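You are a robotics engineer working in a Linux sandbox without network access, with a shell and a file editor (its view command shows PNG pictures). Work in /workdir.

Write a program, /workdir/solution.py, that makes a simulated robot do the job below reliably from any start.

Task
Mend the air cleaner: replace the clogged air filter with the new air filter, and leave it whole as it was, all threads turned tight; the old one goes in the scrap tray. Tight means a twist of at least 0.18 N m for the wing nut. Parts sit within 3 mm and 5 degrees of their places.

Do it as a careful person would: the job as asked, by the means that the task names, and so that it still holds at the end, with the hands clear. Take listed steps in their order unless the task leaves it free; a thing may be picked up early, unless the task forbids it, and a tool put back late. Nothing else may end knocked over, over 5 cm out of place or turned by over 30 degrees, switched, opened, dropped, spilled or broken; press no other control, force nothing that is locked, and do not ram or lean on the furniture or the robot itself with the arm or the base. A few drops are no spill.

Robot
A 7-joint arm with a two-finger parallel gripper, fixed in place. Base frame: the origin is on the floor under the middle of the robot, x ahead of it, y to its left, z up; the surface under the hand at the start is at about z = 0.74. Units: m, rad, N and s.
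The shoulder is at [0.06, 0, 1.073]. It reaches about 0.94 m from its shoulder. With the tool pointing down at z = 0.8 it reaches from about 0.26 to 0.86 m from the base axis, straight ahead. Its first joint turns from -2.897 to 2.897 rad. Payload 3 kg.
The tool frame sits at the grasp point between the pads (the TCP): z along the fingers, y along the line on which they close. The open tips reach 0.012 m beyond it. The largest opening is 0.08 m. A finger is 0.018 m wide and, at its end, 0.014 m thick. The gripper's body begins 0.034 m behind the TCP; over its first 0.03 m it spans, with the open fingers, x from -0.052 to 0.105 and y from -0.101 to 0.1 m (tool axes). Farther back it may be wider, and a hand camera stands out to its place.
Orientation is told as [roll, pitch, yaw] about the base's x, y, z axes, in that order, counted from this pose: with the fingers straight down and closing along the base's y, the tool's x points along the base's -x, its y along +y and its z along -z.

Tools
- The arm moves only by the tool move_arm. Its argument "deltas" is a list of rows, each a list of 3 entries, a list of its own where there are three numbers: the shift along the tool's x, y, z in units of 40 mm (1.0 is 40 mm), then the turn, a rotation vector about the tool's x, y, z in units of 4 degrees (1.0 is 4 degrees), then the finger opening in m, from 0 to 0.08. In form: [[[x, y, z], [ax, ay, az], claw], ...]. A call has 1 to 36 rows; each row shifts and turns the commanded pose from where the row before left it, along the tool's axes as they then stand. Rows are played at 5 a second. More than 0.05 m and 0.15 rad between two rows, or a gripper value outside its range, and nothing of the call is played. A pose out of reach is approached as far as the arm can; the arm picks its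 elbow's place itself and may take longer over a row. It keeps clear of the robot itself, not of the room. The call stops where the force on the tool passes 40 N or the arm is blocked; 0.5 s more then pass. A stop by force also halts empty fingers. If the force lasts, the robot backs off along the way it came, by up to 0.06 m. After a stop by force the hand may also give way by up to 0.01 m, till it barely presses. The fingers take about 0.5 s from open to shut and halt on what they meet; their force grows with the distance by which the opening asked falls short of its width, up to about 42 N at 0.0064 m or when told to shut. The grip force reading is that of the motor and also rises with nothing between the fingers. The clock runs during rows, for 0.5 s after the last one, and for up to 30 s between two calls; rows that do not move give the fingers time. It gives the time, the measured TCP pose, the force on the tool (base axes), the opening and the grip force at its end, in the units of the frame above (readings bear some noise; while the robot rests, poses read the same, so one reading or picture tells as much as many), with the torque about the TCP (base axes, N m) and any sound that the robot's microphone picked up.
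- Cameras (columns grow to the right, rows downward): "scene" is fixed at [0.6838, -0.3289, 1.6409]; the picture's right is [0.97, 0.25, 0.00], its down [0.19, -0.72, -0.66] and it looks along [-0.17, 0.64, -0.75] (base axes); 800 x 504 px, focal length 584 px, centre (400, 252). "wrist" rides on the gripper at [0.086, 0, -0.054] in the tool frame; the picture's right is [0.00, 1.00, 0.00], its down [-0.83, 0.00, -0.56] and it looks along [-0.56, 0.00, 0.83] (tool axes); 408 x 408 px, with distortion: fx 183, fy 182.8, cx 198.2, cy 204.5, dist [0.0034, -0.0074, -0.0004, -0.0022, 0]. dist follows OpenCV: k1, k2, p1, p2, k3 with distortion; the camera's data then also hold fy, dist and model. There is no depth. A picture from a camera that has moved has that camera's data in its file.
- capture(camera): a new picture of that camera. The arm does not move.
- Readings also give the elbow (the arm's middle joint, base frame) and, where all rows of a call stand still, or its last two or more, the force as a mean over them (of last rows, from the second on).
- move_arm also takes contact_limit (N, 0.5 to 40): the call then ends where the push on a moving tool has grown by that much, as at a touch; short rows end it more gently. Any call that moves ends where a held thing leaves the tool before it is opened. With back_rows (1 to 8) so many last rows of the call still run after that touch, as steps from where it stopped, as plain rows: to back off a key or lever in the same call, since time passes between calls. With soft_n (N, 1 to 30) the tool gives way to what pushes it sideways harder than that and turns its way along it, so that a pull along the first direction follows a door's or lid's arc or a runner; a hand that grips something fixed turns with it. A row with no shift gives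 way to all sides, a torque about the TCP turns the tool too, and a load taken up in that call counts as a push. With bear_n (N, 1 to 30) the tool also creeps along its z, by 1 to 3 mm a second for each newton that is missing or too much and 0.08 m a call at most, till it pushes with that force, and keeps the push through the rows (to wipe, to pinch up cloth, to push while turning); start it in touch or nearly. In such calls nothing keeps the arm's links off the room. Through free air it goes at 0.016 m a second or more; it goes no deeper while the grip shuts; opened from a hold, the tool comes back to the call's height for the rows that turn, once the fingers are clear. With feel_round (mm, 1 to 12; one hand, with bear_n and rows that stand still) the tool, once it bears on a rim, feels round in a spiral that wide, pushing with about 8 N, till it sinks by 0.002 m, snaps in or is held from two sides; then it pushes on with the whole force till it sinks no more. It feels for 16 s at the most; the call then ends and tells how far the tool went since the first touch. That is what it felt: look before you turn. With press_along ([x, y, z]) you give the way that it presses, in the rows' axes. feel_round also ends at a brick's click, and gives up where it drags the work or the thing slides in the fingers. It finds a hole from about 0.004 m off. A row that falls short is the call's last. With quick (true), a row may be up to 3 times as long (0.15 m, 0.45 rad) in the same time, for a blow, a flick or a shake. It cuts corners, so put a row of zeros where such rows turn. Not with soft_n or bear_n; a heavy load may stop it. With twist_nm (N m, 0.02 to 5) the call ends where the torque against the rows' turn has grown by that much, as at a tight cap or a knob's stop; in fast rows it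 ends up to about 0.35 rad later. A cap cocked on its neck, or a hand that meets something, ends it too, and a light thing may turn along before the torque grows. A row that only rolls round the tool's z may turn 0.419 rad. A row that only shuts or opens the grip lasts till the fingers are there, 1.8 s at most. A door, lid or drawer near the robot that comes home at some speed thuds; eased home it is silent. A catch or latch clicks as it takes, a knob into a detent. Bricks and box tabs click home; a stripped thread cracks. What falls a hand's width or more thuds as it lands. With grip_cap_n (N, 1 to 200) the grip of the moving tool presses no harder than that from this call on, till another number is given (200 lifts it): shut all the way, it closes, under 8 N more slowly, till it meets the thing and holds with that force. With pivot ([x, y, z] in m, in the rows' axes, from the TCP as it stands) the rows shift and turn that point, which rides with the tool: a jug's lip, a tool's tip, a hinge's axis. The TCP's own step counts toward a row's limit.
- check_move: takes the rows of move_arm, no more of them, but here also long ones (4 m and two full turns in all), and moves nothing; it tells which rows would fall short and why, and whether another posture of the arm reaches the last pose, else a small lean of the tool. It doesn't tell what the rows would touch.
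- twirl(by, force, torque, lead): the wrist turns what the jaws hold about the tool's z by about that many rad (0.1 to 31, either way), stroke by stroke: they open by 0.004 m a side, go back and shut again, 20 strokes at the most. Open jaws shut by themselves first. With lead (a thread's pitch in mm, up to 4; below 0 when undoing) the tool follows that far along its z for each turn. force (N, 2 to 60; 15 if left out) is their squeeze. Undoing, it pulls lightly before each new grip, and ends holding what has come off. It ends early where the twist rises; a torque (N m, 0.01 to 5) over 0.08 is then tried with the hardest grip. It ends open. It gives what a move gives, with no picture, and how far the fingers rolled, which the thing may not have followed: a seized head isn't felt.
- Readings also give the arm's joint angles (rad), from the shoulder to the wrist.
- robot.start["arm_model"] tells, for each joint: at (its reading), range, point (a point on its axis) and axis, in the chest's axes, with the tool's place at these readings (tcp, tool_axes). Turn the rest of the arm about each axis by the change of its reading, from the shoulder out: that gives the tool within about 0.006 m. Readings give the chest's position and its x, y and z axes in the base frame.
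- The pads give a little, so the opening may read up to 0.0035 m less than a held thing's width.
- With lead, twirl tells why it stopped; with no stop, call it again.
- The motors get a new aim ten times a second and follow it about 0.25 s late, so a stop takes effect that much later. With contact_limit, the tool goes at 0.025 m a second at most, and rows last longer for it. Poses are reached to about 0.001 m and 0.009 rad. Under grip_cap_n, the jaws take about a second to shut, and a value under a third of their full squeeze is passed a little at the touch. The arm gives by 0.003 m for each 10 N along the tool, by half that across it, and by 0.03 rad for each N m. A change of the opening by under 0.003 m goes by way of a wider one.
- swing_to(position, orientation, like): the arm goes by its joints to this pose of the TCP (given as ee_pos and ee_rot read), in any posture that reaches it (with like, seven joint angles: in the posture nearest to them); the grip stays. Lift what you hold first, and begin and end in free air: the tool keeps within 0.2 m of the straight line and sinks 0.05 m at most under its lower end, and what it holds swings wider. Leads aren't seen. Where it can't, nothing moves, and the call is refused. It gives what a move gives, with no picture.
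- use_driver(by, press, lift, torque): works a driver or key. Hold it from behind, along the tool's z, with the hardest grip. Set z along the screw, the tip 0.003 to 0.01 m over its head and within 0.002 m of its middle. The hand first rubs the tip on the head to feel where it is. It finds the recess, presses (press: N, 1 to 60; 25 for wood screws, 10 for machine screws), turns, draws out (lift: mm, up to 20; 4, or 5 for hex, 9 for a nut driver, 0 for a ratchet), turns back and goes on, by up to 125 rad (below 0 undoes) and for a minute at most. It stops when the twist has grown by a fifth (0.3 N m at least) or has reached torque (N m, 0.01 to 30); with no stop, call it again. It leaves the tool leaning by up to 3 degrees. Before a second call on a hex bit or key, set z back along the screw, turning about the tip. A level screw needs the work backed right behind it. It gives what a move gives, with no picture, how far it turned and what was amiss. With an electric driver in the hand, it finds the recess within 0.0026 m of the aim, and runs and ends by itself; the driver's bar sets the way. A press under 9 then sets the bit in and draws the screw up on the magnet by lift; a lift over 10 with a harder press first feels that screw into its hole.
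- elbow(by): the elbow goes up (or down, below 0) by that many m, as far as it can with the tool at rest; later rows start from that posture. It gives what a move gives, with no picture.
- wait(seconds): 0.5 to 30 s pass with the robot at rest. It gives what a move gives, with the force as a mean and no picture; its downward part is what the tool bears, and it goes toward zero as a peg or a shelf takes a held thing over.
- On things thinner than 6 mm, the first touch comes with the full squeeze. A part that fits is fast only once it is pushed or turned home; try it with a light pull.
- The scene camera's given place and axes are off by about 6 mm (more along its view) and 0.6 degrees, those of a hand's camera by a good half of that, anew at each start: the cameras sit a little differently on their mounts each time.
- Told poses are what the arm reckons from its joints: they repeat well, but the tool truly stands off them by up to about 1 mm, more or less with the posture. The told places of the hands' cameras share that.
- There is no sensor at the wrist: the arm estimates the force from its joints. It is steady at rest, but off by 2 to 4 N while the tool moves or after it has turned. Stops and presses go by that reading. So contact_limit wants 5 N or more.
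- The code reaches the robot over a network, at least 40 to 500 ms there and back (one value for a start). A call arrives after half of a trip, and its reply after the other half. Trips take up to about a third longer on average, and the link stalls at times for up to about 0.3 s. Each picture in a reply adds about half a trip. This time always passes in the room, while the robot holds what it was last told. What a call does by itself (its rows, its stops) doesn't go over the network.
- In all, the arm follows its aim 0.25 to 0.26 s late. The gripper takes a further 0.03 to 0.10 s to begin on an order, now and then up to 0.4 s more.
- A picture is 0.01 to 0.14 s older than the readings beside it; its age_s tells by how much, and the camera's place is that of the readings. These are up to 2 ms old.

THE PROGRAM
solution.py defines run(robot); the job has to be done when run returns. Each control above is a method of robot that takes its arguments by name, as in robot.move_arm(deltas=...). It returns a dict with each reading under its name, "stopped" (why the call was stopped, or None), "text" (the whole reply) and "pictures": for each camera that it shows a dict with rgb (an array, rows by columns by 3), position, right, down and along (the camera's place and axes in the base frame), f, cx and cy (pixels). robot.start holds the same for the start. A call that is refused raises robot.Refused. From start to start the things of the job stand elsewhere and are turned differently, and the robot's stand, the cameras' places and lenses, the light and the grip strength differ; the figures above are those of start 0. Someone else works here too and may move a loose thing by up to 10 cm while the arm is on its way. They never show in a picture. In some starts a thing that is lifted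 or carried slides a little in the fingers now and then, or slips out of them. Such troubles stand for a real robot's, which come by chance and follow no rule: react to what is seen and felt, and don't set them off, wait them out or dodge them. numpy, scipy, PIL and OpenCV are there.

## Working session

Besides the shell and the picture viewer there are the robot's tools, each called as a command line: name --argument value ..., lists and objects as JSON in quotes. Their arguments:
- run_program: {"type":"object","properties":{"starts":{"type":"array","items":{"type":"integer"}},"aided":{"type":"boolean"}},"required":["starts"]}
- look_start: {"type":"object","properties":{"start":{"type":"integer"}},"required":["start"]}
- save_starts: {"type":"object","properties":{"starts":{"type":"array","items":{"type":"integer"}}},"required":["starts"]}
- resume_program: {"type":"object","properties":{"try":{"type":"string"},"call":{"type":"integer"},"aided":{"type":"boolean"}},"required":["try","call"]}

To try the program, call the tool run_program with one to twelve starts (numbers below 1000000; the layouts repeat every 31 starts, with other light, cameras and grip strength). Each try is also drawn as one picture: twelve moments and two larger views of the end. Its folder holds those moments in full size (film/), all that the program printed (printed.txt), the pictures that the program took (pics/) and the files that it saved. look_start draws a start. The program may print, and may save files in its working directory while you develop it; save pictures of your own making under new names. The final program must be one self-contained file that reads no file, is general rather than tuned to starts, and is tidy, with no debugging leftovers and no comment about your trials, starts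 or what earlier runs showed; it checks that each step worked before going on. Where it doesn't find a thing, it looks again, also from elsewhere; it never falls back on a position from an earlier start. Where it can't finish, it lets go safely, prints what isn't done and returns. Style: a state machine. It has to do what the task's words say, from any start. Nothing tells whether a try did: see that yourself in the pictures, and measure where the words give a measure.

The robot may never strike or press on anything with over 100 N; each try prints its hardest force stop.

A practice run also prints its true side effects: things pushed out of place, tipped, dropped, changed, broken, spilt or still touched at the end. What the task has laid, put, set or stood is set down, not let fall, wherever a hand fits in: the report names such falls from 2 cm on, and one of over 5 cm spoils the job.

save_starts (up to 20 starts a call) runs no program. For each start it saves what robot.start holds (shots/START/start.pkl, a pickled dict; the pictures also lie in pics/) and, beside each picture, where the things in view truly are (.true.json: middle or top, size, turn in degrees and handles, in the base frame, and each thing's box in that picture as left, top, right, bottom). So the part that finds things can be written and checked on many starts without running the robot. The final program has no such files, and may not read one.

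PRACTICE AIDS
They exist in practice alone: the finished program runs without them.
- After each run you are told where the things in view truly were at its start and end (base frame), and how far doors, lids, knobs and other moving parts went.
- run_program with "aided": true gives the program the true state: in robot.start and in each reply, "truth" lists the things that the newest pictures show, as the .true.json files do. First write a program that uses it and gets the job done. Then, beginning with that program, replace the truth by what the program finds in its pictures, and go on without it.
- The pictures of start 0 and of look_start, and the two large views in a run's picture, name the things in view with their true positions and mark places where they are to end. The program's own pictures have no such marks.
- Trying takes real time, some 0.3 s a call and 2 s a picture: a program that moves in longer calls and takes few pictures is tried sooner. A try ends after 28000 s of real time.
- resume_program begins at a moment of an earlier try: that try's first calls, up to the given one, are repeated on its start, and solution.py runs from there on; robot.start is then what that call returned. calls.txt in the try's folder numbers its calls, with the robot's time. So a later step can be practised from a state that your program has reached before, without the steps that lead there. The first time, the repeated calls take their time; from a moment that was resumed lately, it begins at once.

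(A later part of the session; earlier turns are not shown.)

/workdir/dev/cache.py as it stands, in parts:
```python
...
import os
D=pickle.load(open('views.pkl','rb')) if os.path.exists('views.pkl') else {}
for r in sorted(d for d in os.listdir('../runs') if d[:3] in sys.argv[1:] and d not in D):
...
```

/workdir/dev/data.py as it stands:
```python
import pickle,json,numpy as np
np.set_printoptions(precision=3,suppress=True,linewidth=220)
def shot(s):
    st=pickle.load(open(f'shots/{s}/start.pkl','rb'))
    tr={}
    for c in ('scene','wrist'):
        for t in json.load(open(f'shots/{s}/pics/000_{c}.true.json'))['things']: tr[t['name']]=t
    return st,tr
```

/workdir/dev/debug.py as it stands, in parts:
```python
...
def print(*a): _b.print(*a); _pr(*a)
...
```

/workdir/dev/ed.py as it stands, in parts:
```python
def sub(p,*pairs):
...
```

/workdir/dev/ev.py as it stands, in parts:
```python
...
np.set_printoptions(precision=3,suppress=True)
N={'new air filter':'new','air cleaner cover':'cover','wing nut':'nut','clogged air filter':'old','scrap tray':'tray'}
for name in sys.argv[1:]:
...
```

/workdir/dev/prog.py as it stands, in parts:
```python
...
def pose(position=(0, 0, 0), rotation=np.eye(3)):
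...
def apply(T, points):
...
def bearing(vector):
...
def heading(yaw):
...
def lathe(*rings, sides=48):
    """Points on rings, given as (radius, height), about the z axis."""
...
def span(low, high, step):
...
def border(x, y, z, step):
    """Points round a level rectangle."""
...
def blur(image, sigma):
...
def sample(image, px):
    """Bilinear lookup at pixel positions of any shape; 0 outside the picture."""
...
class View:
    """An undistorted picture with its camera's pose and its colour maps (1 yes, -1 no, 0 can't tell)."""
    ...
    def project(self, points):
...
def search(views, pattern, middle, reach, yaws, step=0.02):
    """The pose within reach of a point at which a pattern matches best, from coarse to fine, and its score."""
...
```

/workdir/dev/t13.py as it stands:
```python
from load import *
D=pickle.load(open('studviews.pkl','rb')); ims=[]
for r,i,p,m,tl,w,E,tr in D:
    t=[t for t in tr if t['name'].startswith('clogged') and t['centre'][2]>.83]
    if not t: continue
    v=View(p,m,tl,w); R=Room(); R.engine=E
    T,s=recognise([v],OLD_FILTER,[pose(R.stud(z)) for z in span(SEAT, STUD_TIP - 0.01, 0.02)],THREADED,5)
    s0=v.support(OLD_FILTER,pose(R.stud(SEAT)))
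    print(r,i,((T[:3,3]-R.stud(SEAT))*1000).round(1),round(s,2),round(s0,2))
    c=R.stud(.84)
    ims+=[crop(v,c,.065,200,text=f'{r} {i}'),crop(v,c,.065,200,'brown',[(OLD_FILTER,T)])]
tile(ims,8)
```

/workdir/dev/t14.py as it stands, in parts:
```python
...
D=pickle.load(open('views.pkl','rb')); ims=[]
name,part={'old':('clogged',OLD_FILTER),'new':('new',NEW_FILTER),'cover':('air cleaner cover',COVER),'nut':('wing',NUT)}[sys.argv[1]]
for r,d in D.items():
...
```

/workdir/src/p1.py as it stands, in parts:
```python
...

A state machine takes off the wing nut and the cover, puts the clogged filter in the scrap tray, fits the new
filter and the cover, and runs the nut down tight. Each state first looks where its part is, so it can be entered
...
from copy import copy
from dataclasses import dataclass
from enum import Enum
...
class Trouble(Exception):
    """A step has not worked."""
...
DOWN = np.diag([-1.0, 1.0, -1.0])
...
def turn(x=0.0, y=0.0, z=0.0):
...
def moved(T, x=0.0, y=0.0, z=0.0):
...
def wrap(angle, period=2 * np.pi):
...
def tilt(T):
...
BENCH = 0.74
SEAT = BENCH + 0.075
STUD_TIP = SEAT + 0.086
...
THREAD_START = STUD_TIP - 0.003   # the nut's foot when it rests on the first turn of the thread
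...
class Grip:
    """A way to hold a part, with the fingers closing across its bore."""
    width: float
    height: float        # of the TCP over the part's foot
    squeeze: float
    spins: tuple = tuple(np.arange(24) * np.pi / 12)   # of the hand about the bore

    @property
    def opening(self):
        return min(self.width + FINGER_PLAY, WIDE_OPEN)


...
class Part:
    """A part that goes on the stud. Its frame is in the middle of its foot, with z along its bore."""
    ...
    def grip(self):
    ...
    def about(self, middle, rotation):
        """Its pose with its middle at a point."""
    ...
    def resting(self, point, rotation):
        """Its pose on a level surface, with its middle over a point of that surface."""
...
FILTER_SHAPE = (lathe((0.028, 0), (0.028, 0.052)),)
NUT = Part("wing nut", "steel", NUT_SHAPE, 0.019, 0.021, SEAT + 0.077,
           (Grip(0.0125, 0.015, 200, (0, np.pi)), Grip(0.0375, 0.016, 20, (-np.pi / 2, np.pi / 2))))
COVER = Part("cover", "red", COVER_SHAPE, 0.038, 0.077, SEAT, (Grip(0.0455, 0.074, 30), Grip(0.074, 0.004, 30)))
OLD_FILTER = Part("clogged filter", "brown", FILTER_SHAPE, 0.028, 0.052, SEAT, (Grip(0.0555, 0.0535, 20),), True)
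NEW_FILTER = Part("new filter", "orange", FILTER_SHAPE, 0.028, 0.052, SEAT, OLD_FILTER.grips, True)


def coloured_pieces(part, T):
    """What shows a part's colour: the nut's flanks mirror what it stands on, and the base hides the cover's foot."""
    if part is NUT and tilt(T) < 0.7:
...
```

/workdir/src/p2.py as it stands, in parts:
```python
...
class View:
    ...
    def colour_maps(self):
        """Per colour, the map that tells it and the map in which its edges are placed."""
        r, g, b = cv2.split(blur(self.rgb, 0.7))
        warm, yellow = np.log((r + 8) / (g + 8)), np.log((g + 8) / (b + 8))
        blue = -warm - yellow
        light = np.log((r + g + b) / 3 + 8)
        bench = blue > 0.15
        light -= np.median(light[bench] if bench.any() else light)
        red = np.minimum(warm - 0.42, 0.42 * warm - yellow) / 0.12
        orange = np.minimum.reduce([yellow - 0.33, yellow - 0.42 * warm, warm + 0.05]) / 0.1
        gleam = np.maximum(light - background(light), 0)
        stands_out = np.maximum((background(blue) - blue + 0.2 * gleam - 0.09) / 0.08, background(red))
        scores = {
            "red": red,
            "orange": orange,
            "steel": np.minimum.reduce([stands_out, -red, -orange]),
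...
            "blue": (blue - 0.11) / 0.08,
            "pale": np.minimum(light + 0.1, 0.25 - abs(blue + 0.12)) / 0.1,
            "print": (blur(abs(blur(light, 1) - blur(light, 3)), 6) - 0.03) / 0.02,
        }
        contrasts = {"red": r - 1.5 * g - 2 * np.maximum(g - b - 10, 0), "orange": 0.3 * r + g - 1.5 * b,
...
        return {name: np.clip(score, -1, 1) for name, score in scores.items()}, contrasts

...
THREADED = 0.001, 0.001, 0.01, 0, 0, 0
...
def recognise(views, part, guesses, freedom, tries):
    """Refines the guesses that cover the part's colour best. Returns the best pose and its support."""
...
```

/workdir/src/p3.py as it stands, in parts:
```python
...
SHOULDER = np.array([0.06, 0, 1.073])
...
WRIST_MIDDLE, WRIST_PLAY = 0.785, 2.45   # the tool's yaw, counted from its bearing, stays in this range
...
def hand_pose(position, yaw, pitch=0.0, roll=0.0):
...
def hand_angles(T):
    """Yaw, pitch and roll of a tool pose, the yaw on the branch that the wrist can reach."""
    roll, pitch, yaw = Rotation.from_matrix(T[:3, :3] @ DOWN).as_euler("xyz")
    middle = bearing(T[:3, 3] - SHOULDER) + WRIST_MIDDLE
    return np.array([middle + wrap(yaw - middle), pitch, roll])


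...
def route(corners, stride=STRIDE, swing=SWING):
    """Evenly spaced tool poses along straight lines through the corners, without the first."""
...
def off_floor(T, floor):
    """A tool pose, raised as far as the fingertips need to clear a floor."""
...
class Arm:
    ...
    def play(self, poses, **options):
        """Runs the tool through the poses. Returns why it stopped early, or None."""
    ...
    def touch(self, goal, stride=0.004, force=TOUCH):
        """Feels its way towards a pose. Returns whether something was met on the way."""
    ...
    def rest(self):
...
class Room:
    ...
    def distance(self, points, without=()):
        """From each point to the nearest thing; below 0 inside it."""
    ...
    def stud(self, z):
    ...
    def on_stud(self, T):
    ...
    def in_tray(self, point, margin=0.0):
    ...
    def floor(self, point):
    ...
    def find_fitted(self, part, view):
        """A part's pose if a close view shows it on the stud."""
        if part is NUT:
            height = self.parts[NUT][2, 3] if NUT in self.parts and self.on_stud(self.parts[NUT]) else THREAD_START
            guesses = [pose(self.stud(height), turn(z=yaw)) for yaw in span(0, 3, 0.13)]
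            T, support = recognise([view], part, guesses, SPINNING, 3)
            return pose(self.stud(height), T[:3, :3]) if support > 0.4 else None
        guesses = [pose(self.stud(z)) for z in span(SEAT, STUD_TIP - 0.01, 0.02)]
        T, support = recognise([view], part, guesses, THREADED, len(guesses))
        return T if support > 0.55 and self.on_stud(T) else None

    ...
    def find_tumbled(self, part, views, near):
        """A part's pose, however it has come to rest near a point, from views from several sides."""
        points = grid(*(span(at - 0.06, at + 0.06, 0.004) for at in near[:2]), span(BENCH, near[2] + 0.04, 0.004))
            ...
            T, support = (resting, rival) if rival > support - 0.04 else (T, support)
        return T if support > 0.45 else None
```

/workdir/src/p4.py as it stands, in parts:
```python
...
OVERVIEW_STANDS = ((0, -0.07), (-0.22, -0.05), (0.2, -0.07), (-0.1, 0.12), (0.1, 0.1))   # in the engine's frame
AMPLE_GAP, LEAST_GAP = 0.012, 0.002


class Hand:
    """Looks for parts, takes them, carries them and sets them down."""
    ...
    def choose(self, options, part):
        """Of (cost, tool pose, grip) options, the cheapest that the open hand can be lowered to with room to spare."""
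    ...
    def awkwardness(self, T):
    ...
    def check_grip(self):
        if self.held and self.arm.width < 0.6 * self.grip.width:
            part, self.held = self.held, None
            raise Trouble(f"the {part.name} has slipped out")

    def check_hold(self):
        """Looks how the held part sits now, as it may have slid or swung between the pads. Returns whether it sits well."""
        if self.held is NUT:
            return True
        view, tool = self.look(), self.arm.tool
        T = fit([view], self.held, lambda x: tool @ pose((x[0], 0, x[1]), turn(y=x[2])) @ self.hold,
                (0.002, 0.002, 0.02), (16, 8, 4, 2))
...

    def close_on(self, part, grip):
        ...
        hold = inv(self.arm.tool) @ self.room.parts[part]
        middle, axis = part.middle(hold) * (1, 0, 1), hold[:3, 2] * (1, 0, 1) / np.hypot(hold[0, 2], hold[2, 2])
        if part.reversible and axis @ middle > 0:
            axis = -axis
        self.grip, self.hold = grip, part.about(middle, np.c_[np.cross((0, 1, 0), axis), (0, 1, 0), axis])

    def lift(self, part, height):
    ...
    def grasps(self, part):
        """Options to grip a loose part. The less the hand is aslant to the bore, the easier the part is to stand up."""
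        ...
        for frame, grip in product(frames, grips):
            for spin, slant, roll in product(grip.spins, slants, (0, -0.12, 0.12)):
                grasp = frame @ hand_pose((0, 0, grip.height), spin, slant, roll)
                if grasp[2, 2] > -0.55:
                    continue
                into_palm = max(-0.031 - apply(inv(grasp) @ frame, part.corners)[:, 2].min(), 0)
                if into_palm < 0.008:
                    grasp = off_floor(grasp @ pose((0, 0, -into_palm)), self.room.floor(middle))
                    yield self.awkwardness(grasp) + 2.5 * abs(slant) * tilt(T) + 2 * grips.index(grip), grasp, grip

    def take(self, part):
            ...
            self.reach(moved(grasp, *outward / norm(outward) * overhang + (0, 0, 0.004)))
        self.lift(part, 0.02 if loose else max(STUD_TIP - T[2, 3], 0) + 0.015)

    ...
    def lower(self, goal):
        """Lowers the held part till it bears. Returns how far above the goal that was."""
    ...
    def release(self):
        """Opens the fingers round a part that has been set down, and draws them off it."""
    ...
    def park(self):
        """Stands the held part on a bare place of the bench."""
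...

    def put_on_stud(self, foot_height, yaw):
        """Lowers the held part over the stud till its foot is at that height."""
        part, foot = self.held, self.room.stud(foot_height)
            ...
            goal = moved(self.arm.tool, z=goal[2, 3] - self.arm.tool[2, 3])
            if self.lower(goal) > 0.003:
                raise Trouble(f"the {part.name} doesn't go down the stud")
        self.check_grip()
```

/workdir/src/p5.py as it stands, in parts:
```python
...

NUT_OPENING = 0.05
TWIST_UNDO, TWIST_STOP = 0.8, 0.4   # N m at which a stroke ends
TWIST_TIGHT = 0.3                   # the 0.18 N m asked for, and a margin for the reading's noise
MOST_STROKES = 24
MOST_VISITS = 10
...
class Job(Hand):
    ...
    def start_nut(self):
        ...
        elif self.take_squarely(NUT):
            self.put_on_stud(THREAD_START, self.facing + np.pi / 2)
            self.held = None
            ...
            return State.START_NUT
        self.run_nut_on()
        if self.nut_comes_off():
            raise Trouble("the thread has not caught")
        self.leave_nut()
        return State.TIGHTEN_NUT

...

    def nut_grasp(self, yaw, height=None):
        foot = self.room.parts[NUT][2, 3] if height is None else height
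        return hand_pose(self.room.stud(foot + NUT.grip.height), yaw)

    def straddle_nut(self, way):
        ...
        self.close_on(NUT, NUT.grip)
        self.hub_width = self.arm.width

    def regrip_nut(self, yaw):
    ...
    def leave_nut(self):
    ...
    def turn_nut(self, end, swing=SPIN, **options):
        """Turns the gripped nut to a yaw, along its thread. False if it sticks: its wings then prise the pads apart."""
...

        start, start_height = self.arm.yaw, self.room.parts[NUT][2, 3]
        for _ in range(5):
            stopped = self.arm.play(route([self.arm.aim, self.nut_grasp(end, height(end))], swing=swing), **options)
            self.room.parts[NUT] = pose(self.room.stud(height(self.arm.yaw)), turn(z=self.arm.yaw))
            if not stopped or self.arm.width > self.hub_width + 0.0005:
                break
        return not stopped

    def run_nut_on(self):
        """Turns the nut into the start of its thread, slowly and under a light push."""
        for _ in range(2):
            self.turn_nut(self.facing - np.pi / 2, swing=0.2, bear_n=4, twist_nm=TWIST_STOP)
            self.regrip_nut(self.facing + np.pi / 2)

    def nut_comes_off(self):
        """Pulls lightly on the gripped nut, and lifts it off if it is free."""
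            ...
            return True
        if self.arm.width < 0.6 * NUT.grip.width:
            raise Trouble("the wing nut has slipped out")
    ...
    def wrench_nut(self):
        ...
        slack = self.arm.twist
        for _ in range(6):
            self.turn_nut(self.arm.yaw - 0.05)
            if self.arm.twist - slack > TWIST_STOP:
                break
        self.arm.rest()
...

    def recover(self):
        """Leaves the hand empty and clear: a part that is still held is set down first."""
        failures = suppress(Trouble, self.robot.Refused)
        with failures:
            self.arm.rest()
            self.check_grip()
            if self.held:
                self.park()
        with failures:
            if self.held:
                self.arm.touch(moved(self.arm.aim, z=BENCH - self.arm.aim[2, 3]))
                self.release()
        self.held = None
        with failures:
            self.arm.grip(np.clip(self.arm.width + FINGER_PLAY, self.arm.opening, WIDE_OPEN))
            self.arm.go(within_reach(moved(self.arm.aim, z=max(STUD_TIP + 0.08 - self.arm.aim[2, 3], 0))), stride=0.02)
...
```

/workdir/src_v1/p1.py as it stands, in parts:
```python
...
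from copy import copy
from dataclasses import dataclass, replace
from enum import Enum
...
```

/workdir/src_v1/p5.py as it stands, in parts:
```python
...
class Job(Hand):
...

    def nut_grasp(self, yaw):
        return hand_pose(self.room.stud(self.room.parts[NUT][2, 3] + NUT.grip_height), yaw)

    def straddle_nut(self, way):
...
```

View /workdir/dev/a.png

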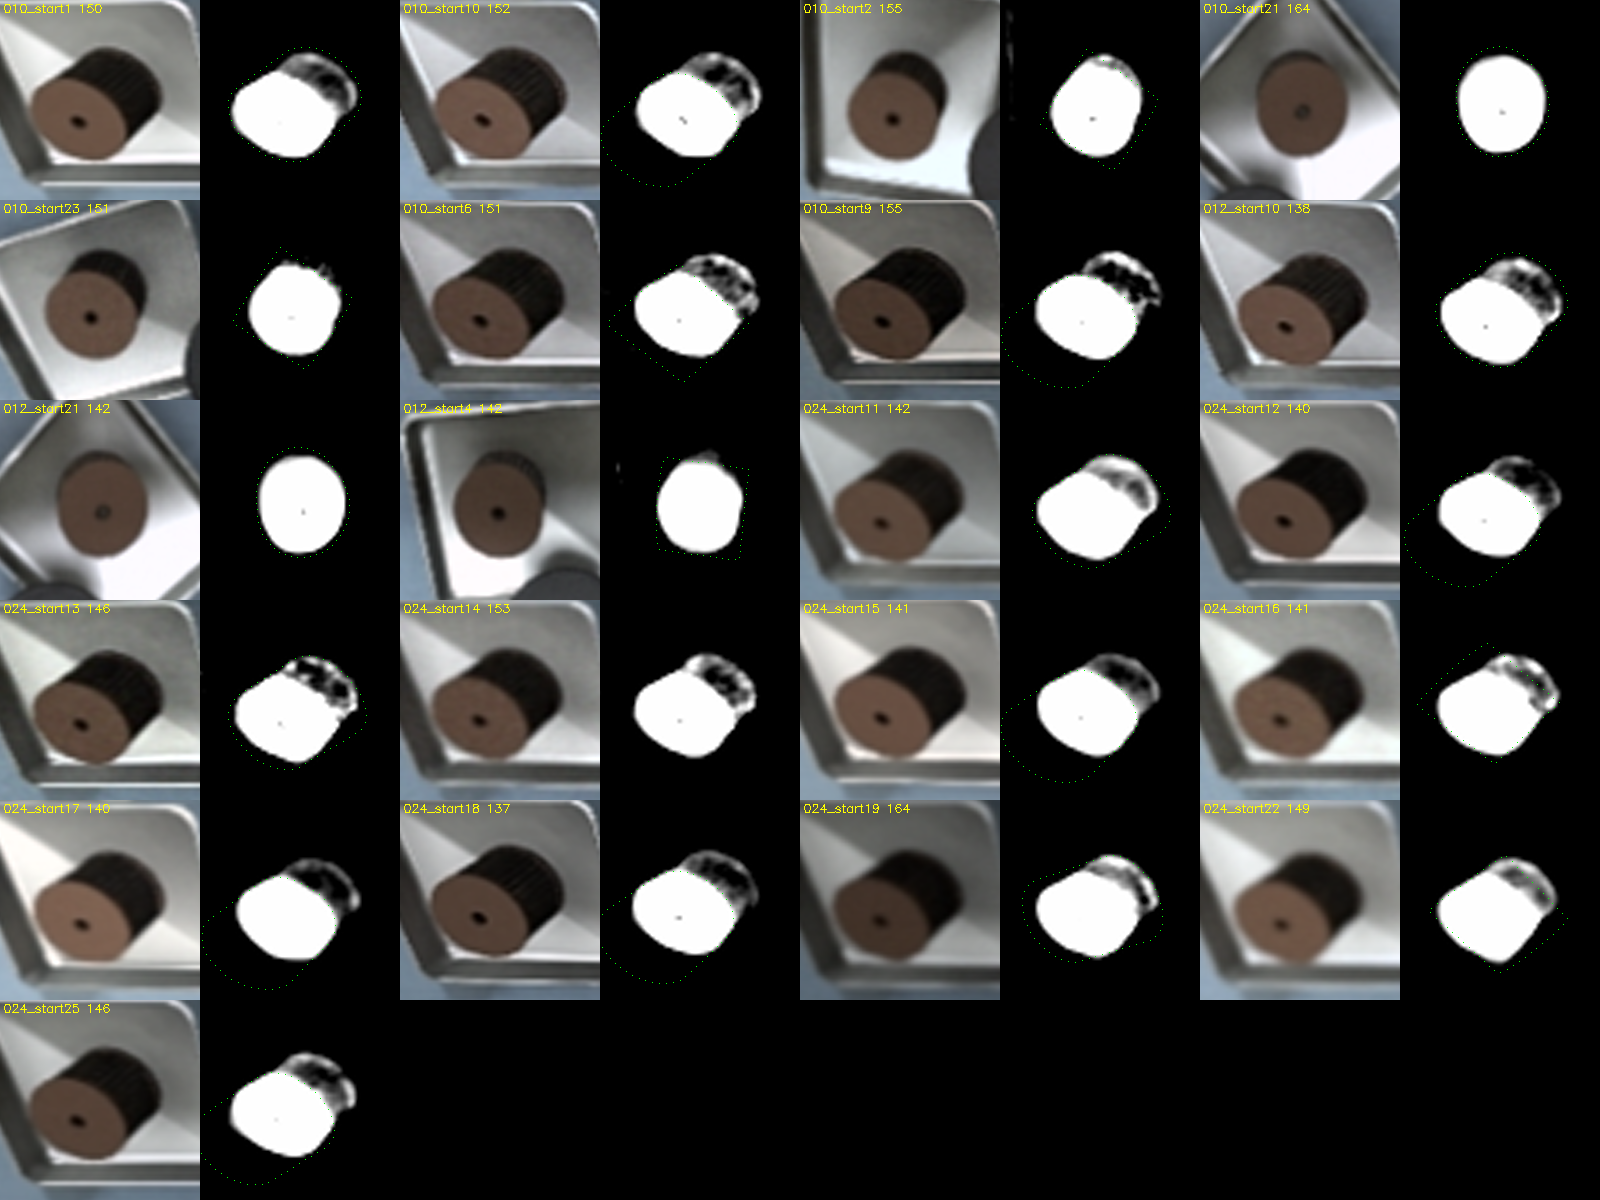

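```bash
cd /workdir/dev; export OMP_NUM_THREADS=1; cat > t15.py <<'E'
from load import *
np.set_printoptions(precision=2,suppress=True,linewidth=200)
D=pickle.load(open('views.pkl','rb'))
def feats(v,P):
    r,g,b=cv2.split(blur(v.rgb,.7)); blue=np.log((b+8)/(r+8)); light=np.log((r+g+b)/3+8); light-=np.median(light[blue>.15]); warm=np.log((r+8)/(g+8))
    px=v.project(P); return [np.percentile(sample(m,px),[5,95]) for m in (-blue,warm,light)]
for r,d in D.items():
    out=[]; seen=set()
    for i,p,tl,w,gf,tr in d['pics']:
        t=[t for t in tr if t['name'].startswith('clogged')]
        if not t or gf>5: continue
        c=np.array(t[0]['centre'])
        kind='far' if tl[2,3]>1.09 and c[2]<.79 else 'stud' if c[2]>.83 and tl[2,3]<1 else None
        if not kind or kind in seen: continue
        seen.add(kind); v=View(p,d['mount'],tl,w); a=bearing(v.pose[:3,3]-c)
        arc=lambda R,z:np.array([c+heading(a+s)*R+(0,0,z) for s in span(-.9,.9,.1)])
        if kind=='far':
            f=feats(v,np.vstack([arc(.026,z) for z in (-.01,0,.008)])); out+=['flank',*f]
            f=feats(v,apply(d['tray'],np.vstack([border((-.073,.073),(-.063,.063),z,.005) for z in (.01,.02)]))); out+=['wall',f[2]]
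        else: out+=['top',*feats(v,c+lathe((.02,.026))),'dish',*feats(v,arc(.037,-.024))]
    if out: print(r[:3]+r[9:],*out)
E
python t15.py
```

```text
0101 top [0.24 0.43] [0.12 0.23] [-0.97 -0.39] dish [-0.02  0.04] [-0.01  0.01] [-1.72 -1.17] flank [0.15 0.24] [0.05 0.11] [-1.93 -1.41] wall [-0.88  0.07]
01010 top [-0.03  0.39] [-0.02  0.24] [-0.36  0.48] dish [-0.03  0.01] [-0.    0.05] [-0.99 -0.84] flank [0.11 0.24] [0.07 0.13] [-1.73 -1.27] wall [-0.92  0.07]
0102 top [0.37 0.4 ] [0.21 0.23] [-0.57 -0.44] dish [-0.02  0.  ] [-0.01  0.01] [-1.08 -0.91] flank [0.15 0.31] [0.07 0.15] [-1.6  -1.01] wall [-1.05  0.14]
01020 top [0. 0.] [0. 0.] [0. 0.] dish [-0.04  0.01] [-0.02  0.02] [-1.18  0.  ] flank [0.21 0.36] [0.11 0.19] [-1.2  -0.68] wall [-1.04  0.22]
01021 top [0.38 0.41] [0.22 0.23] [-0.86 -0.65] dish [-0.04 -0.01] [-0.    0.01] [-1.49 -1.06] flank [0.16 0.3 ] [0.08 0.16] [-1.09 -0.8 ] wall [-0.89  0.13]
01023 top [0. 0.] [0. 0.] [0. 0.] dish [-0.05  0.02] [-0.02  0.03] [-1.05 -0.73] flank [0.1  0.25] [0.02 0.16] [-1.74 -1.4 ] wall [-0.97  0.14]
0106 top [0.28 0.39] [0.16 0.25] [-0.56 -0.39] dish [-0.07  0.02] [-0.04  0.04] [-1.48 -1.08] flank [0.14 0.24] [0.  0.1] [-1.83 -1.37] wall [-0.83  0.13]
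0108 top [-0.06  0.39] [-0.03  0.22] [-0.45  0.49] dish [-0.02  0.02] [-0.01  0.02] [-1.06 -0.93] flank [0.23 0.35] [0.09 0.14] [-1.9  -1.41] wall [-0.76  0.17]
0109 top [-0.03  0.43] [-0.02  0.24] [-1.05  0.27] dish [-0.02  0.02] [-0.02  0.02] [-1.23 -0.9 ] flank [0.1  0.24] [0.   0.11] [-2.  -1.6] wall [-0.89 -0.02]
01210 top [-0.04  0.39] [-0.03  0.24] [-0.85  0.42] dish [-0.04  0.02] [-0.    0.05] [-1.37 -0.99] flank [0.1  0.27] [0.05 0.13] [-1.56 -0.68] wall [-0.83  0.07]
01221 top [0.38 0.41] [0.22 0.24] [-0.87 -0.66] dish [-0.04 -0.01] [-0.    0.02] [-1.5  -1.08] flank [0.15 0.3 ] [0.08 0.17] [-1.07 -0.79] wall [-0.94  0.14]
0124 top [0.34 0.39] [0.2  0.22] [-0.9  -0.66] dish [-0.08 -0.03] [-0.03 -0.01] [-1.62 -0.79] flank [0.13 0.24] [0.05 0.13] [-1.34 -0.98] wall [-1.17  0.2 ]
0125 top [0. 0.] [0. 0.] [0. 0.] dish [0. 0.] [0. 0.] [0. 0.] flank [0.13 0.3 ] [0.05 0.15] [-1.06 -0.67] wall [-0.96  0.15]
02411 top [0.  0.4] [0.   0.23] [-0.38  0.  ] dish [-0.02  0.  ] [-0.01  0.02] [-1.13 -0.91] flank [0.18 0.3 ] [0.07 0.15] [-1.79 -1.19] wall [-0.89  0.04]
02412 top [-0.02  0.39] [-0.01  0.23] [-0.64 -0.01] dish [-0.04 -0.01] [-0.01  0.01] [-1.16 -1.07] flank [0.11 0.26] [0.04 0.12] [-2.06 -1.73] wall [-0.92 -0.06]
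02413 top [-0.04  0.43] [-0.03  0.23] [-0.88  0.3 ] dish [-0.01  0.04] [-0.03  0.03] [-1.23 -1.02] flank [0.11 0.25] [0.02 0.16] [-1.88 -1.34] wall [-0.9  -0.04]
02414 top [-0.07  0.38] [-0.05  0.23] [-1.    0.21] dish [-0.07 -0.01] [-0.03  0.02] [-1.27 -1.05] flank [0.13 0.28] [0.04 0.15] [-1.94 -1.53] wall [-0.86 -0.03]
02415 top [-0.02  0.41] [-0.02  0.23] [-0.51  0.19] dish [-0.02  0.  ] [-0.    0.01] [-1.27 -1.07] flank [0.13 0.24] [0.05 0.13] [-1.93 -1.59] wall [-0.87  0.03]
02416 top [-0.02  0.42] [-0.01  0.24] [-0.58  0.27] dish [-0.03  0.04] [-0.01  0.03] [-1.09 -0.96] flank [0.17 0.27] [0.06 0.16] [-1.93 -1.52] wall [-0.74  0.01]
02417 top [0.   0.42] [0.   0.24] [-0.35  0.  ] dish [-0.01  0.01] [0.   0.01] [-1.1  -0.89] flank [0.11 0.19] [0.04 0.1 ] [-1.76 -1.24] wall [-0.9  -0.07]
02418 top [-0.02  0.41] [-0.02  0.23] [-0.65  0.32] dish [-0.02  0.  ] [-0.01  0.01] [-1.42 -1.1 ] flank [0.13 0.22] [0.06 0.11] [-2.   -1.57] wall [-0.88  0.05]
02419 top [0.33 0.41] [0.18 0.23] [-0.56 -0.49] dish [-0.02  0.  ] [-0.    0.02] [-1.2 -1. ] flank [0.16 0.3 ] [0.06 0.15] [-1.92 -1.49] wall [-0.82  0.07]
02422 top [-0.06  0.41] [-0.04  0.23] [-0.97  0.18] dish [-0.03  0.01] [-0.01  0.02] [-1.34 -1.06] flank [0.14 0.27] [0.06 0.13] [-1.75 -0.9 ] wall [-0.74  0.05]
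02424 top [0.41 0.45] [0.23 0.25] [-0.81 -0.66] dish [0.03 0.09] [0.01 0.04] [-1.69 -1.46] flank [0.2  0.38] [0.07 0.15] [-1.84 -1.38] wall [-0.8   0.21]
02425 top [0.  0.4] [0.   0.23] [-0.37  0.  ] dish [-0.02  0.02] [-0.01  0.01] [-1.05 -0.74] flank [0.13 0.24] [0.04 0.11] [-1.94 -1.55] wall [-0.95  0.16]
```

```bash
cd /workdir/dev; export OMP_NUM_THREADS=1; python - <<'E'
from ed import sub
sub('p1.py',
 ('from dataclasses import dataclass','from dataclasses import dataclass, replace'),
 ('''    """A way to hold a part, with the fingers closing across its bore."""''','''    """A way to hold a part. The fingers close across its bore, or else on its two ends."""'''),
 ('''   # of the hand about the bore
''','''   # of the hand about the bore
    endwise: bool = False
'''),
 ('''OLD_FILTER = Part("clogged filter", "brown", FILTER_SHAPE, 0.028, 0.052, SEAT, (Grip(0.0555, 0.0535, 20),), True)
NEW_FILTER = Part("new filter", "orange", FILTER_SHAPE, 0.028, 0.052, SEAT, OLD_FILTER.grips, True)
''','''NEW_FILTER = Part("new filter", "orange", FILTER_SHAPE, 0.028, 0.052, SEAT,
                  (Grip(0.0555, 0.0535, 20), Grip(0.0515, 0.026, 20, endwise=True)), reversible=True)
OLD_FILTER = replace(NEW_FILTER, name="clogged filter", colour="sooty")
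OLD_FILTER_TOP = replace(OLD_FILTER, colour="brown", pieces=(lathe((0.028, 0.05), (0.028, 0.052)),))
'''))
sub('p2.py',
 ('''            "brown": np.minimum(-blue - 0.12 * light.clip(-0.6) - 0.28, 0.4 - np.maximum(warm, yellow)) / 0.08,
''','''            "brown": np.minimum(-blue - 0.24, dull) / 0.08,
            "sooty": np.minimum(-blue - 0.14 * light - 0.28, dull) / 0.08,
'''),
 ('''        gleam = np''','''        dull = 0.4 - np.maximum(warm, yellow)
        gleam = np'''),
 ('''"brown": 20 * scores["brown"].clip(-1.5, 3), "steel": -3 * abs(r - b)}''','''"steel": -3 * abs(r - b), "brown": 3 * (r - b).clip(0), "sooty": 20 * scores["sooty"].clip(-3, 2)}'''))
sub('p3.py',
 ('''        T, support = recognise([view], part, guesses, THREADED, len(guesses))''','''        T, support = recognise([view], OLD_FILTER_TOP if part is OLD_FILTER else part, guesses, THREADED, len(guesses))'''))
E
sed -i 's/OLD_FILTER/OLD_FILTER_TOP/g' t13.py; python t13.py; python t14.py old
```

```text
010_start1 138 [-0.1  0.1 -0.9] 1.0 1.0
010_start10 140 [ 0.4  0.1 -0.5] 0.98 0.98
010_start2 143 [-0.1  0.  -0. ] 0.99 0.99
010_start20 143 [-0.1 -0.5 -0.7] 1.0 0.99
010_start21 137 [-0.1  0.  -0.5] 1.0 1.0
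010_start21 149 [ 0.7 -1.8 35.5] 0.99 0.24
010_start23 139 [-0.1  0.1 -0.7] 0.97 0.97
010_start6 139 [-0.   0.  -0.7] 1.0 1.0
010_start8 136 [-0.3 -0.3 -0.9] 1.0 1.0
010_start9 143 [-0.  -0.1 -1.3] 1.0 1.0
012_start10 125 [ 0.5 -0.2 -1.2] 0.99 0.98
012_start21 129 [ 0.1 -0.  -0.1] 1.0 1.0
012_start4 129 [-0.1 -0.  -0.9] 1.0 0.99
012_start5 126 [-0.1 -0.1 -0.6] 1.0 1.0
024_start11 129 [-0.  -0.1 -0.7] 0.99 0.99
024_start12 127 [-0.2  0.  -0.9] 1.0 1.0
024_start13 133 [ 0.1  0.  -1.1] 1.0 1.0
024_start14 127 [ 0.1 -0.  -1.1] 1.0 1.0
024_start14 140 [-0.6  0.6 -0.7] 1.0 1.0
024_start15 128 [-0.   0.2 -0.2] 1.0 1.0
024_start16 128 [-0.  -0.  -1.1] 1.0 1.0
024_start17 127 [ 0.   0.4 -1.1] 1.0 1.0
024_start18 125 [-0.2 -0.3 -1.6] 1.0 1.0
024_start19 127 [ 0.2 -0.  -0.1] 1.0 1.0
024_start19 137 [ 0.3 -0.1  0.1] 1.0 1.0
024_start19 147 [-0.3  0.2 -0. ] 1.0 1.0
024_start19 149 [ 0.8  1.  -4.3] 0.78 0.71
024_start19 151 [-0.1  0.4 -2. ] 0.77 0.76
024_start22 135 [-0.2 -0.3 -0.2] 1.0 1.0
024_start24 135 [-0.2 -0.2 -0.8] 1.0 0.99
024_start25 133 [ 0.3  0.3 -1. ] 1.0 1.0
010_start1 | far 0.81[1.9 1.7] 0.37[-787.   137.8]L
010_start10 | far 0.75[1.2 1.4] | near 1.00[0.1 0.6]
010_start2 | far 0.58[1.4 0.2]L | near 1.00[-0.4  0.2]
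010_start20 | far 0.73[-0.  -0.2] | near 0.98[0.6 0. ]
010_start21 | far 0.61[ 0.9 -0.7] | near 1.00[0.1 0.1]
010_start23 | far 0.62[ 0.2 -2.4]L | near 1.00[-0.4  0. ]
010_start4
010_start5
010_start6 | far 0.62[0.9 1.1] | near 1.00[-0.1  0.4]
010_start7
010_start8 | far 0.92[0.4 1.7] | near 1.00[-0.9 -0.4]
010_start9 | far 0.83[-0.7  1.6] 0.38[-722.7  195.4]L | near 1.00[-1.5  1. ]
012_start10 | far 0.71[5.8 1.1] | near 1.00[0.6 0.4]
012_start21 | far 0.65[ 0.7 -0.6] | near 1.00[ 0.2 -0.6]
012_start4 | far 0.57[-0.5  0.5] | near 1.00[-0.2  1.2]
012_start5 | far 0.77[0.8 1.1] | near 0.94[-0.3  1.5] 0.34[-456.3  376.8]L
024_start11 | far 0.52[-0.7 -0.8]L | near 1.00[-0.4  0.5]
024_start12 | far 0.56[-3.2  4.5]L | near 1.00[-1.7  0.6]
024_start13 | far 0.69[1.5 3.8] | near 1.00[-0.4  1. ]
024_start14 | far 0.54[-1.6  3.3]L 0.41[-642.5  277.1]L | near 1.00[0.6 0.4]
024_start15 | far 0.60[-0.1  3.8]L | near 1.00[-1.3  1.3]
024_start16 | far 0.46[-1.1 -3.7]L 0.32[-766.2  290.6]L | near 1.00[-0.8  0.4]
024_start17 | far 0.57[1.1 5.6]L
024_start18 | far 0.64[-2.6  0.8]L 0.33[-755.8  276.6]L | near 1.00[-0.  -0.1]
024_start19 | far 0.53[0.8 3.4]L | near 1.00[-0.1 -0.5]
024_start22 | far 0.53[3.1 5.7]L
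024_start24 | far 0.67[-2.5  1.3] 0.30[-725.1  235.3]L
024_start25 | far 0.61[1.9 2.3]L | near 1.00[-0.2 -0.5]
10
```

```bash
cd /workdir/dev; export OMP_NUM_THREADS=1; python - <<'E'
from ed import sub
sub('p1.py',('Grip(0.0515, 0.026, 20, endwise=True)','Grip(0.0515, 0.026, 20, (0, np.pi), endwise=True)'),
 ('lathe((0.028, 0.05), (0.028, 0.052))','lathe((0.028, 0.049), (0.028, 0.051))'))
sub('p3.py',
 ('''    roll, pitch, yaw = Rotation.from_matrix(T[:3, :3] @ DOWN).as_euler("xyz")
    middle = bearing(T[:3, 3] - SHOULDER) + WRIST_MIDDLE
    return np.array([middle + wrap(yaw - middle), pitch, roll])
''','''    R = T[:3, :3] @ DOWN
    middle = bearing(T[:3, 3] - SHOULDER) + WRIST_MIDDLE
    return np.array([middle + wrap(bearing(R[:, 0]) - middle), np.arctan2(-R[2, 0], norm(R[:2, 0])),
                     np.arctan2(R[2, 1], R[2, 2])])
'''),
 ('''            height = self.parts[NUT][2, 3] if NUT in self.parts and self.on_stud(self.parts[NUT]) else THREAD_START
''','''            known = NUT in self.parts and self.on_stud(self.parts[NUT])
            height = min(self.parts[NUT][2, 3], THREAD_START) if known else THREAD_START
'''))
sub('p4.py',
 ('''        if self.held and self.arm.width < 0.6 * self.grip.width:
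            part, self.held = self.held, None
''','''        if self.held and self.arm.width < self.grip.width - SLIPPED:
            part, self.held = self.held, None
'''),
 ('''AMPLE_GAP, LEAST_GAP = 0.012, 0.002
''','''AMPLE_GAP, LEAST_GAP = 0.012, 0.002
SLIPPED = 0.0105   # the fingers close by more than this when a part has left them
'''),
 ('''        """Looks how the held part sits now, as it may have slid or swung between the pads. Returns whether it sits well."""
        if self.held is NUT:
            return True
''','''        """Finds out how the held part sits now, as it may have slid between the pads. Returns whether it sits well."""
        if self.held is NUT:
            return self.arm.width > self.grip.width - 0.003
'''),
 ('''        middle, axis = part.middle(hold) * (1, 0, 1), hold[:3, 2] * (1, 0, 1) / np.hypot(hold[0, 2], hold[2, 2])
        if part.reversible and axis @ middle > 0:
            axis = -axis
        self.grip, self.hold = grip, part.about(middle, np.c_[np.cross((0, 1, 0), axis), (0, 1, 0), axis])
''','''        middle, bore = part.middle(hold) * (1, 0, 1), hold[:3, 2]
        if grip.endwise:
            rotation = turn(y=np.pi / 2) @ turn(x=np.pi / 2)
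        else:
            rotation = turn(y=np.arctan2(bore[0], bore[2]) + np.pi * (part.reversible and bore @ middle > 0))
        self.grip, self.hold = grip, part.about(middle, rotation)
'''),
 ('''            for spin, slant, roll in product(grip.spins, slants, (0, -0.12, 0.12)):
                grasp = frame @ hand_pose((0, 0, grip.height), spin, slant, roll)
                if grasp[2, 2] > -0.55:
                    continue
                into_palm = max(-0.031 - apply(inv(grasp) @ frame, part.corners)[:, 2].min(), 0)
                if into_palm < 0.008:
                    grasp = off_floor(grasp @ pose((0, 0, -into_palm)), self.room.floor(middle))
                    yield self.awkwardness(grasp) + 2.5 * abs(slant) * tilt(T) + 2 * grips.index(grip), grasp, grip
''','''            pads = frame @ pose((0, 0, grip.height), turn(x=np.pi / 2 * grip.endwise))
            for angles in product(grip.spins, slants, (0, -0.12, 0.12)):
                grasp = pads @ hand_pose((0, 0, 0), *angles)
                hold = inv(grasp) @ frame
                into_palm = max(-0.031 - apply(hold, part.corners)[:, 2].min(), 0)
                if grasp[2, 2] < -0.55 and into_palm < 0.008:
                    grasp = off_floor(grasp @ pose((0, 0, -into_palm)), self.room.floor(middle))
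                    aslant = (np.pi - tilt(hold)) * tilt(T)
                    yield self.awkwardness(grasp) + 2.5 * aslant + 2 * grips.index(grip), grasp, grip
'''),
 ('''max(STUD_TIP - T[2, 3], 0) + 0.015)''','''max(STUD_TIP - apply(T, part.corners)[:, 2].min(), 0) + 0.015)'''),
 ('''            if self.lower(goal) > 0.003:
                raise''','''            if self.lower(goal) > slack:
                raise'''),
 ('''    def put_on_stud(self, foot_height, yaw):
        """Lowers the held part over the stud till its foot is at that height."""''','''    def put_on_stud(self, foot_height, yaw, slack=0.003):
        """Lowers the held part over the stud till its foot is at that height; the hand may end higher by the slack."""'''))
sub('p3.py',
 ('''        return T if support > 0.45 else None
''','''        if support < 0.5:
            return None
        return part.about(part.middle(T), T[:3, :3] @ DOWN) if part.reversible and T[2, 2] < 0 else T
'''))
sub('p5.py',
 ('''self.put_on_stud(THREAD_START, self.facing + np.pi / 2)''','''self.put_on_stud(THREAD_START, self.facing + np.pi / 2, NUT_SLIDE)'''),
 ('''NUT_OPENING = 0.05
''','''NUT_OPENING = 0.05
NUT_SLIDE = 0.009                   # how far the nut can slide down the pads, unseen, and still be held by its hub
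'''),
 ('''        self.run_nut_on()
        if self.nut_comes_off():
            raise Trouble("the thread has not caught")
        self.leave_nut()
''','''        self.run_nut_on()
        self.leave_nut()
'''),
 ('''        self.hub_width = self.arm.width
''',''),
 ('''        start, start_height = self.arm.yaw, self.room.parts[NUT][2, 3]
        for _ in range(5):
            stopped = self.arm.play(route([self.arm.aim, self.nut_grasp(end, height(end))], swing=swing), **options)
            self.room.parts[NUT] = pose(self.room.stud(height(self.arm.yaw)), turn(z=self.arm.yaw))
            if not stopped or self.arm.width > self.hub_width + 0.0005:
''','''        start, start_height, width = self.arm.yaw, self.room.parts[NUT][2, 3], self.arm.width
        goal = hand_pose(self.room.stud(self.arm.aim[2, 3] + height(end) - start_height), end)
        for _ in range(5):
            stopped = self.arm.play(route([self.arm.aim, goal], swing=swing), **options)
            self.room.parts[NUT] = pose(self.room.stud(height(self.arm.yaw)), turn(z=self.arm.yaw))
            if not stopped or abs(self.arm.width - width) > 0.0005:
'''),
 ('''    def nut_grasp(self, yaw, height=None):
        foot = self.room.parts[NUT][2, 3] if height is None else height
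        return hand_pose(self.room.stud(foot + NUT.grip.height), yaw)
''','''    def nut_grasp(self, yaw):
        return hand_pose(self.room.stud(self.room.parts[NUT][2, 3] + NUT.grip.height), yaw)
'''),
 ('''        """Turns the nut into the start of its thread, slowly and under a light push."""
        for _ in range(2):
            self.turn_nut(self.facing - np.pi / 2, swing=0.2, bear_n=4, twist_nm=TWIST_STOP)
''','''        """Turns the nut into the start of its thread, slowly and under a light push, and tries it with a pull."""
        for _ in range(2):
            self.turn_nut(self.facing - np.pi / 2, swing=0.2, bear_n=4, twist_nm=TWIST_STOP)
            if self.nut_comes_off():
                raise Trouble("the thread has not caught")
'''),
 ('''        if self.arm.width < 0.6 * NUT.grip.width:''','''        if self.arm.width < NUT.grip.width - SLIPPED:'''),
 ('''        for _ in range(6):
            self.turn_nut(self.arm.yaw - 0.05)
            if self.arm.twist - slack > TWIST_STOP:
''','''        for _ in range(10):
            self.turn_nut(self.arm.yaw - 0.035)
            if self.arm.twist - slack > TWIST_WRENCH:
'''),
 ('''TWIST_UNDO, TWIST_STOP = 0.8, 0.4   # N m at which a stroke ends
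''','''TWIST_UNDO, TWIST_STOP = 0.8, 0.4   # N m at which a stroke ends
TWIST_WRENCH = 0.5                  # N m put on the seated nut
'''),
 ('''        failures = suppress(Trouble, self.robot.Refused)
        with failures:
            self.arm.rest()
            self.check_grip()
            if self.held:
                self.park()
        with failures:
            if self.held:
                self.arm.touch(moved(self.arm.aim, z=BENCH - self.arm.aim[2, 3]))
                self.release()
        self.held = None
        with failures:
''','''        failures = suppress(Trouble, self.robot.Refused)
        for attempt in (self.ease_off, self.park, self.survey, self.park, self.put_down_here):
            with failures:
                if self.held:
                    self.arm.rest()
                    self.check_grip()
                    attempt()
        self.held = None
        with failures:
'''),
 ('''    def recover(self):
''','''    def ease_off(self):
        """Lifts the held part gently, and lets go of it if it is caught."""
        if self.arm.touch(moved(self.arm.aim, z=0.015), force=12):
            self.check_grip()
            self.release()

    def put_down_here(self):
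        self.arm.touch(moved(self.arm.aim, z=BENCH - self.arm.aim[2, 3]))
        self.release()

    def recover(self):
'''))
E
cat > cover_test.py <<'E'
"""Share of random resting poses for which a grasp is found."""
from load import *
import re,os
if not os.path.exists('rooms.pkl'):
    D=pickle.load(open('views.pkl','rb')); rooms=[]
    for r,d in D.items():
        if r[:3]=='010': continue
        tx=open(f'../runs/{r}/trace.txt').read(); m=re.search(r'LEAFLET_PATTERN\) -> \(<\[(.*?)\] yaw (\S+)',tx)
        leaf=pose([float(x) for x in m[1].split()],turn(z=np.radians(float(m[2]))))
        P={}
        for i,p,tl,w,gf,tr in d['pics']:
            for t in tr:
                if t['centre'][2]<.78: P.setdefault(t['name'],pose((*t['centre'][:2],BENCH)))
        f=[hand_angles(p[2])[0] for p in d['pics'] if abs(p[2][2,3]-.95)<.005][0]
        rooms.append((r,d['engine'],d['tray'],leaf,P,f))
    pickle.dump(rooms,open('rooms.pkl','wb'))
rooms=pickle.load(open('rooms.pkl','rb'))
class Rb:
    start=dict(ee_pos=[.5,0,1.1],ee_rot=[0,0,0],gripper_width=.08)
    def check_move(s,**k): return dict(text='')
part=eval(sys.argv[1]); lean=float(sys.argv[2]); rng=np.random.default_rng(0); res=[]; t0=time.time()
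while len(res)<int(sys.argv[3]):
    r,E,tray,leaf,P,f=rooms[rng.integers(len(rooms))]
    h=Hand(Rb()); h.facing=f; R=h.room; R.engine,R.tray,R.leaflet=E,tray,leaf
    N={NUT:'wing nut',COVER:'air cleaner cover',NEW_FILTER:'new air filter'}
    R.parts={NUT:{COVER:pose(R.stud(SEAT))},COVER:{NEW_FILTER:pose(R.stud(SEAT)),NUT:P['wing nut']},NEW_FILTER:{p:P[N[p]] for p in(NUT,COVER)}}[part]
    a=rng.random(); c=P[N[part]][:3,3]*a+R.stud(BENCH)*(1-a)+[*rng.normal(0,.035,2),0]; c[2]=R.floor(c)
    T=part.resting(c,turn(z=rng.random()*6.3)@turn(x=lean))
    pts=apply(T,part.corners); pts=np.vstack([pts,(pts+pts[rng.permutation(len(pts))])/2])
    if R.distance(pts).min()<0: continue
    R.parts[part]=T
    try: G,g=h.choose(h.grasps(part),part); k=part.grips.index(g)
    except Trouble: k=-1; print(r,apply(inv(E),c)[:2].round(3),int(np.degrees(bearing((inv(E)@T)[:3,2]))),'tray' if R.in_tray(c) else '',round(R.distance(pts).min(),3),end=' | ')
    res.append(k)
print('\n',sys.argv[1:],np.unique(res,return_counts=True),(time.time()-t0)/len(res))
E
(python cover_test.py NEW_FILTER 1.5708 60; python cover_test.py NEW_FILTER 0 100;  python cover_test.py NUT 0 100) > o1.txt 2>&1 & (python cover_test.py COVER 1.5708 40;  python cover_test.py COVER 0 100; python cover_test.py NUT 1.5708 100) > o2.txt 2>&1; wait; cat o1.txt o2.txt | cut -c1-900
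```

```text
Traceback (most recent call last):
  File "/workdir/dev/cover_test.py", line 13, in <module>
    if t['centre'][2]<.78: P.setdefault(t['name'],pose((*t['centre'][:2],BENCH)))
       ~^^^^^^^^^^
KeyError: 'centre'
Traceback (most recent call last):
  File "/workdir/dev/cover_test.py", line 13, in <module>
    if t['centre'][2]<.78: P.setdefault(t['name'],pose((*t['centre'][:2],BENCH)))
       ~^^^^^^^^^^
KeyError: 'centre'
Traceback (most recent call last):
  File "/workdir/dev/cover_test.py", line 13, in <module>
    if t['centre'][2]<.78: P.setdefault(t['name'],pose((*t['centre'][:2],BENCH)))
       ~^^^^^^^^^^
KeyError: 'centre'
Traceback (most recent call last):
  File "/workdir/dev/cover_test.py", line 13, in <module>
    if t['centre'][2]<.78: P.setdefault(t['name'],pose((*t['centre'][:2],BENCH)))
       ~^^^^^^^^^^
KeyError: 'centre'
Traceback (most recent call last):
  File "/workdir/dev/cover_test.py", line 13, in <module>
    if t['centre'][2]<.78: P.setdefault(t['name'],pose((*t['centre'][:2],BENCH)))
       ~^^^^^^^^^^
KeyError: 'centre'
Traceback (most recent call last):
  File "/workdir/dev/cover_test.py", line 13, in <module>
    if t['centre'][2]<.78: P.setdefault(t['name'],pose((*t['centre'][:2],BENCH)))
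       ~^^^^^^^^^^
KeyError: 'centre'
```

```bash
cd /workdir/dev; export OMP_NUM_THREADS=1; sed -i "s/if t\['centre'\]\[2\]<.78/if 'centre' in t and t['centre'][2]<.78/" cover_test.py; python cover_test.py NUT 0 1; cat > cov.sh <<'E'
(python cover_test.py NEW_FILTER 1.5708 60; python cover_test.py NEW_FILTER 0 100;  python cover_test.py NUT 0 100) > o1.txt 2>&1 & (python cover_test.py COVER 1.5708 40;  python cover_test.py COVER 0 100; python cover_test.py NUT 1.5708 100) > o2.txt 2>&1; wait; cat o1.txt o2.txt | sed 's/0.._start//g' | cut -c1-700
E
sh cov.sh
```

```text
024_start22 [ 0.033 -0.034] 0  -0.01 | 
 ['NUT', '0', '1'] (array([-1]), array([1])) 0.08229279518127441
17 [-0.075 -0.001] 62  -0.026 | 15 [-0.068 -0.003] 64  -0.024 | 11 [-0.075  0.049] -14  -0.026 | 15 [-0.079 -0.048] 42  -0.026 | 10 [-0.053 -0.035] 17  -0.026 | 
 ['NEW_FILTER', '1.5708', '60'] (array([-1,  0,  1]), array([ 5, 47,  8])) 0.9242660800615946
14 [-0.072  0.038] 0  -0.026 | 11 [-0.075  0.049] 0  -0.026 | 17 [-0.086  0.066] 0  -0.026 | 10 [-0.059  0.049] 0  -0.026 | 17 [-0.053  0.007] 0  -0.026 | 
 ['NEW_FILTER', '0', '100'] (array([-1,  0]), array([ 5, 95])) 0.20873838186264038
22 [ 0.033 -0.034] 0  -0.01 | 14 [ 0.062 -0.039] 0  -0.01 | 22 [ 0.001 -0.037] 0  -0.01 | 18 [-0.024 -0.081] 0  -0.01 | 19 [ 0.026 -0.068] 0  -0.01 | 16 [-0.098  0.032] 0  -0.01 | 21 [ 0.124 -0.002] 0  -0.01 | 11 [-0.002 -0.076] 0  -0.01 | 4 [-0.093  0.044] 0  -0.01 | 25 [ 0.047 -0.009] 0  -0.01 | 17 [-0.015 -0.059] 0  -0.01 | 15 [ 0.041 -0.088] 0  -0.01 | 15 [-0.001 -0.069] 0  -0.01 | 19 [-0.002 -0.084] 0  -0.01 | 17 [ 0.009 -0.067] 0  -0.01 | 5 [ 0.041 -0.011] 0  -0.01 | 10 [-0.016 -0.077] 0  -0.01 | 12 [-0.089  0.027] 0  -0.01 | 18 [-0.026 -0.017] 0  -0.01 | 19 [ 0.014 -0.079] 0  -0.01 | 22 [ 0.036 -0.092] 0  -0.01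 | 11 [ 0.049 -0.063] 0  -0.01 | 12 [-0.093  0.002] 0  -0.01 | 18 [ 0.034 -
 ['NUT', '0', '100'] (array([-1,  0]), array([60, 40])) 0.055905418395996095

 ['COVER', '1.5708', '40'] (array([0, 1]), array([29, 11])) 0.5778925478458404
16 [0.08  0.014] 0  -0.03 | 
 ['COVER', '0', '100'] (array([-1,  0]), array([ 1, 99])) 0.14416278123855591
22 [ 0.033 -0.034] -156  -0.01 | 14 [ 0.062 -0.039] 109  -0.01 | 22 [ 0.001 -0.037] 118  -0.01 | 19 [ 0.026 -0.068] 10  -0.01 | 21 [ 0.124 -0.002] 98  -0.01 | 11 [-0.002 -0.076] 82  -0.01 | 25 [-0.016 -0.021] 15  -0.01 | 4 [-0.093  0.044] 125  -0.01 | 25 [ 0.047 -0.009] 102  -0.01 | 17 [-0.015 -0.059] 134  -0.01 | 15 [-0.001 -0.069] 149  -0.01 | 17 [ 0.009 -0.067] 166  -0.01 | 5 [ 0.041 -0.011] -92  -0.01 | 10 [-0.016 -0.077] 12  -0.01 | 18 [-0.017 -0.104] -20  -0.01 | 4 [-0.133  0.039] 94  -0.01 | 16 [-0.031  0.028] 101  -0.01 | 18 [-0.026 -0.017] 64  -0.01 | 19 [ 0.014 -0.079] -153  -0.01 | 11 [ 0.049 -0.063] 34  -0.01 | 12 [-0.093  0.002] 164  -0.01 | 18 [ 0.034 -0.01 ] -41  -0.01 | 24 [ 
 ['NUT', '1.5708', '100'] (array([-1,  1]), array([52, 48])) 0.13669780969619752
```

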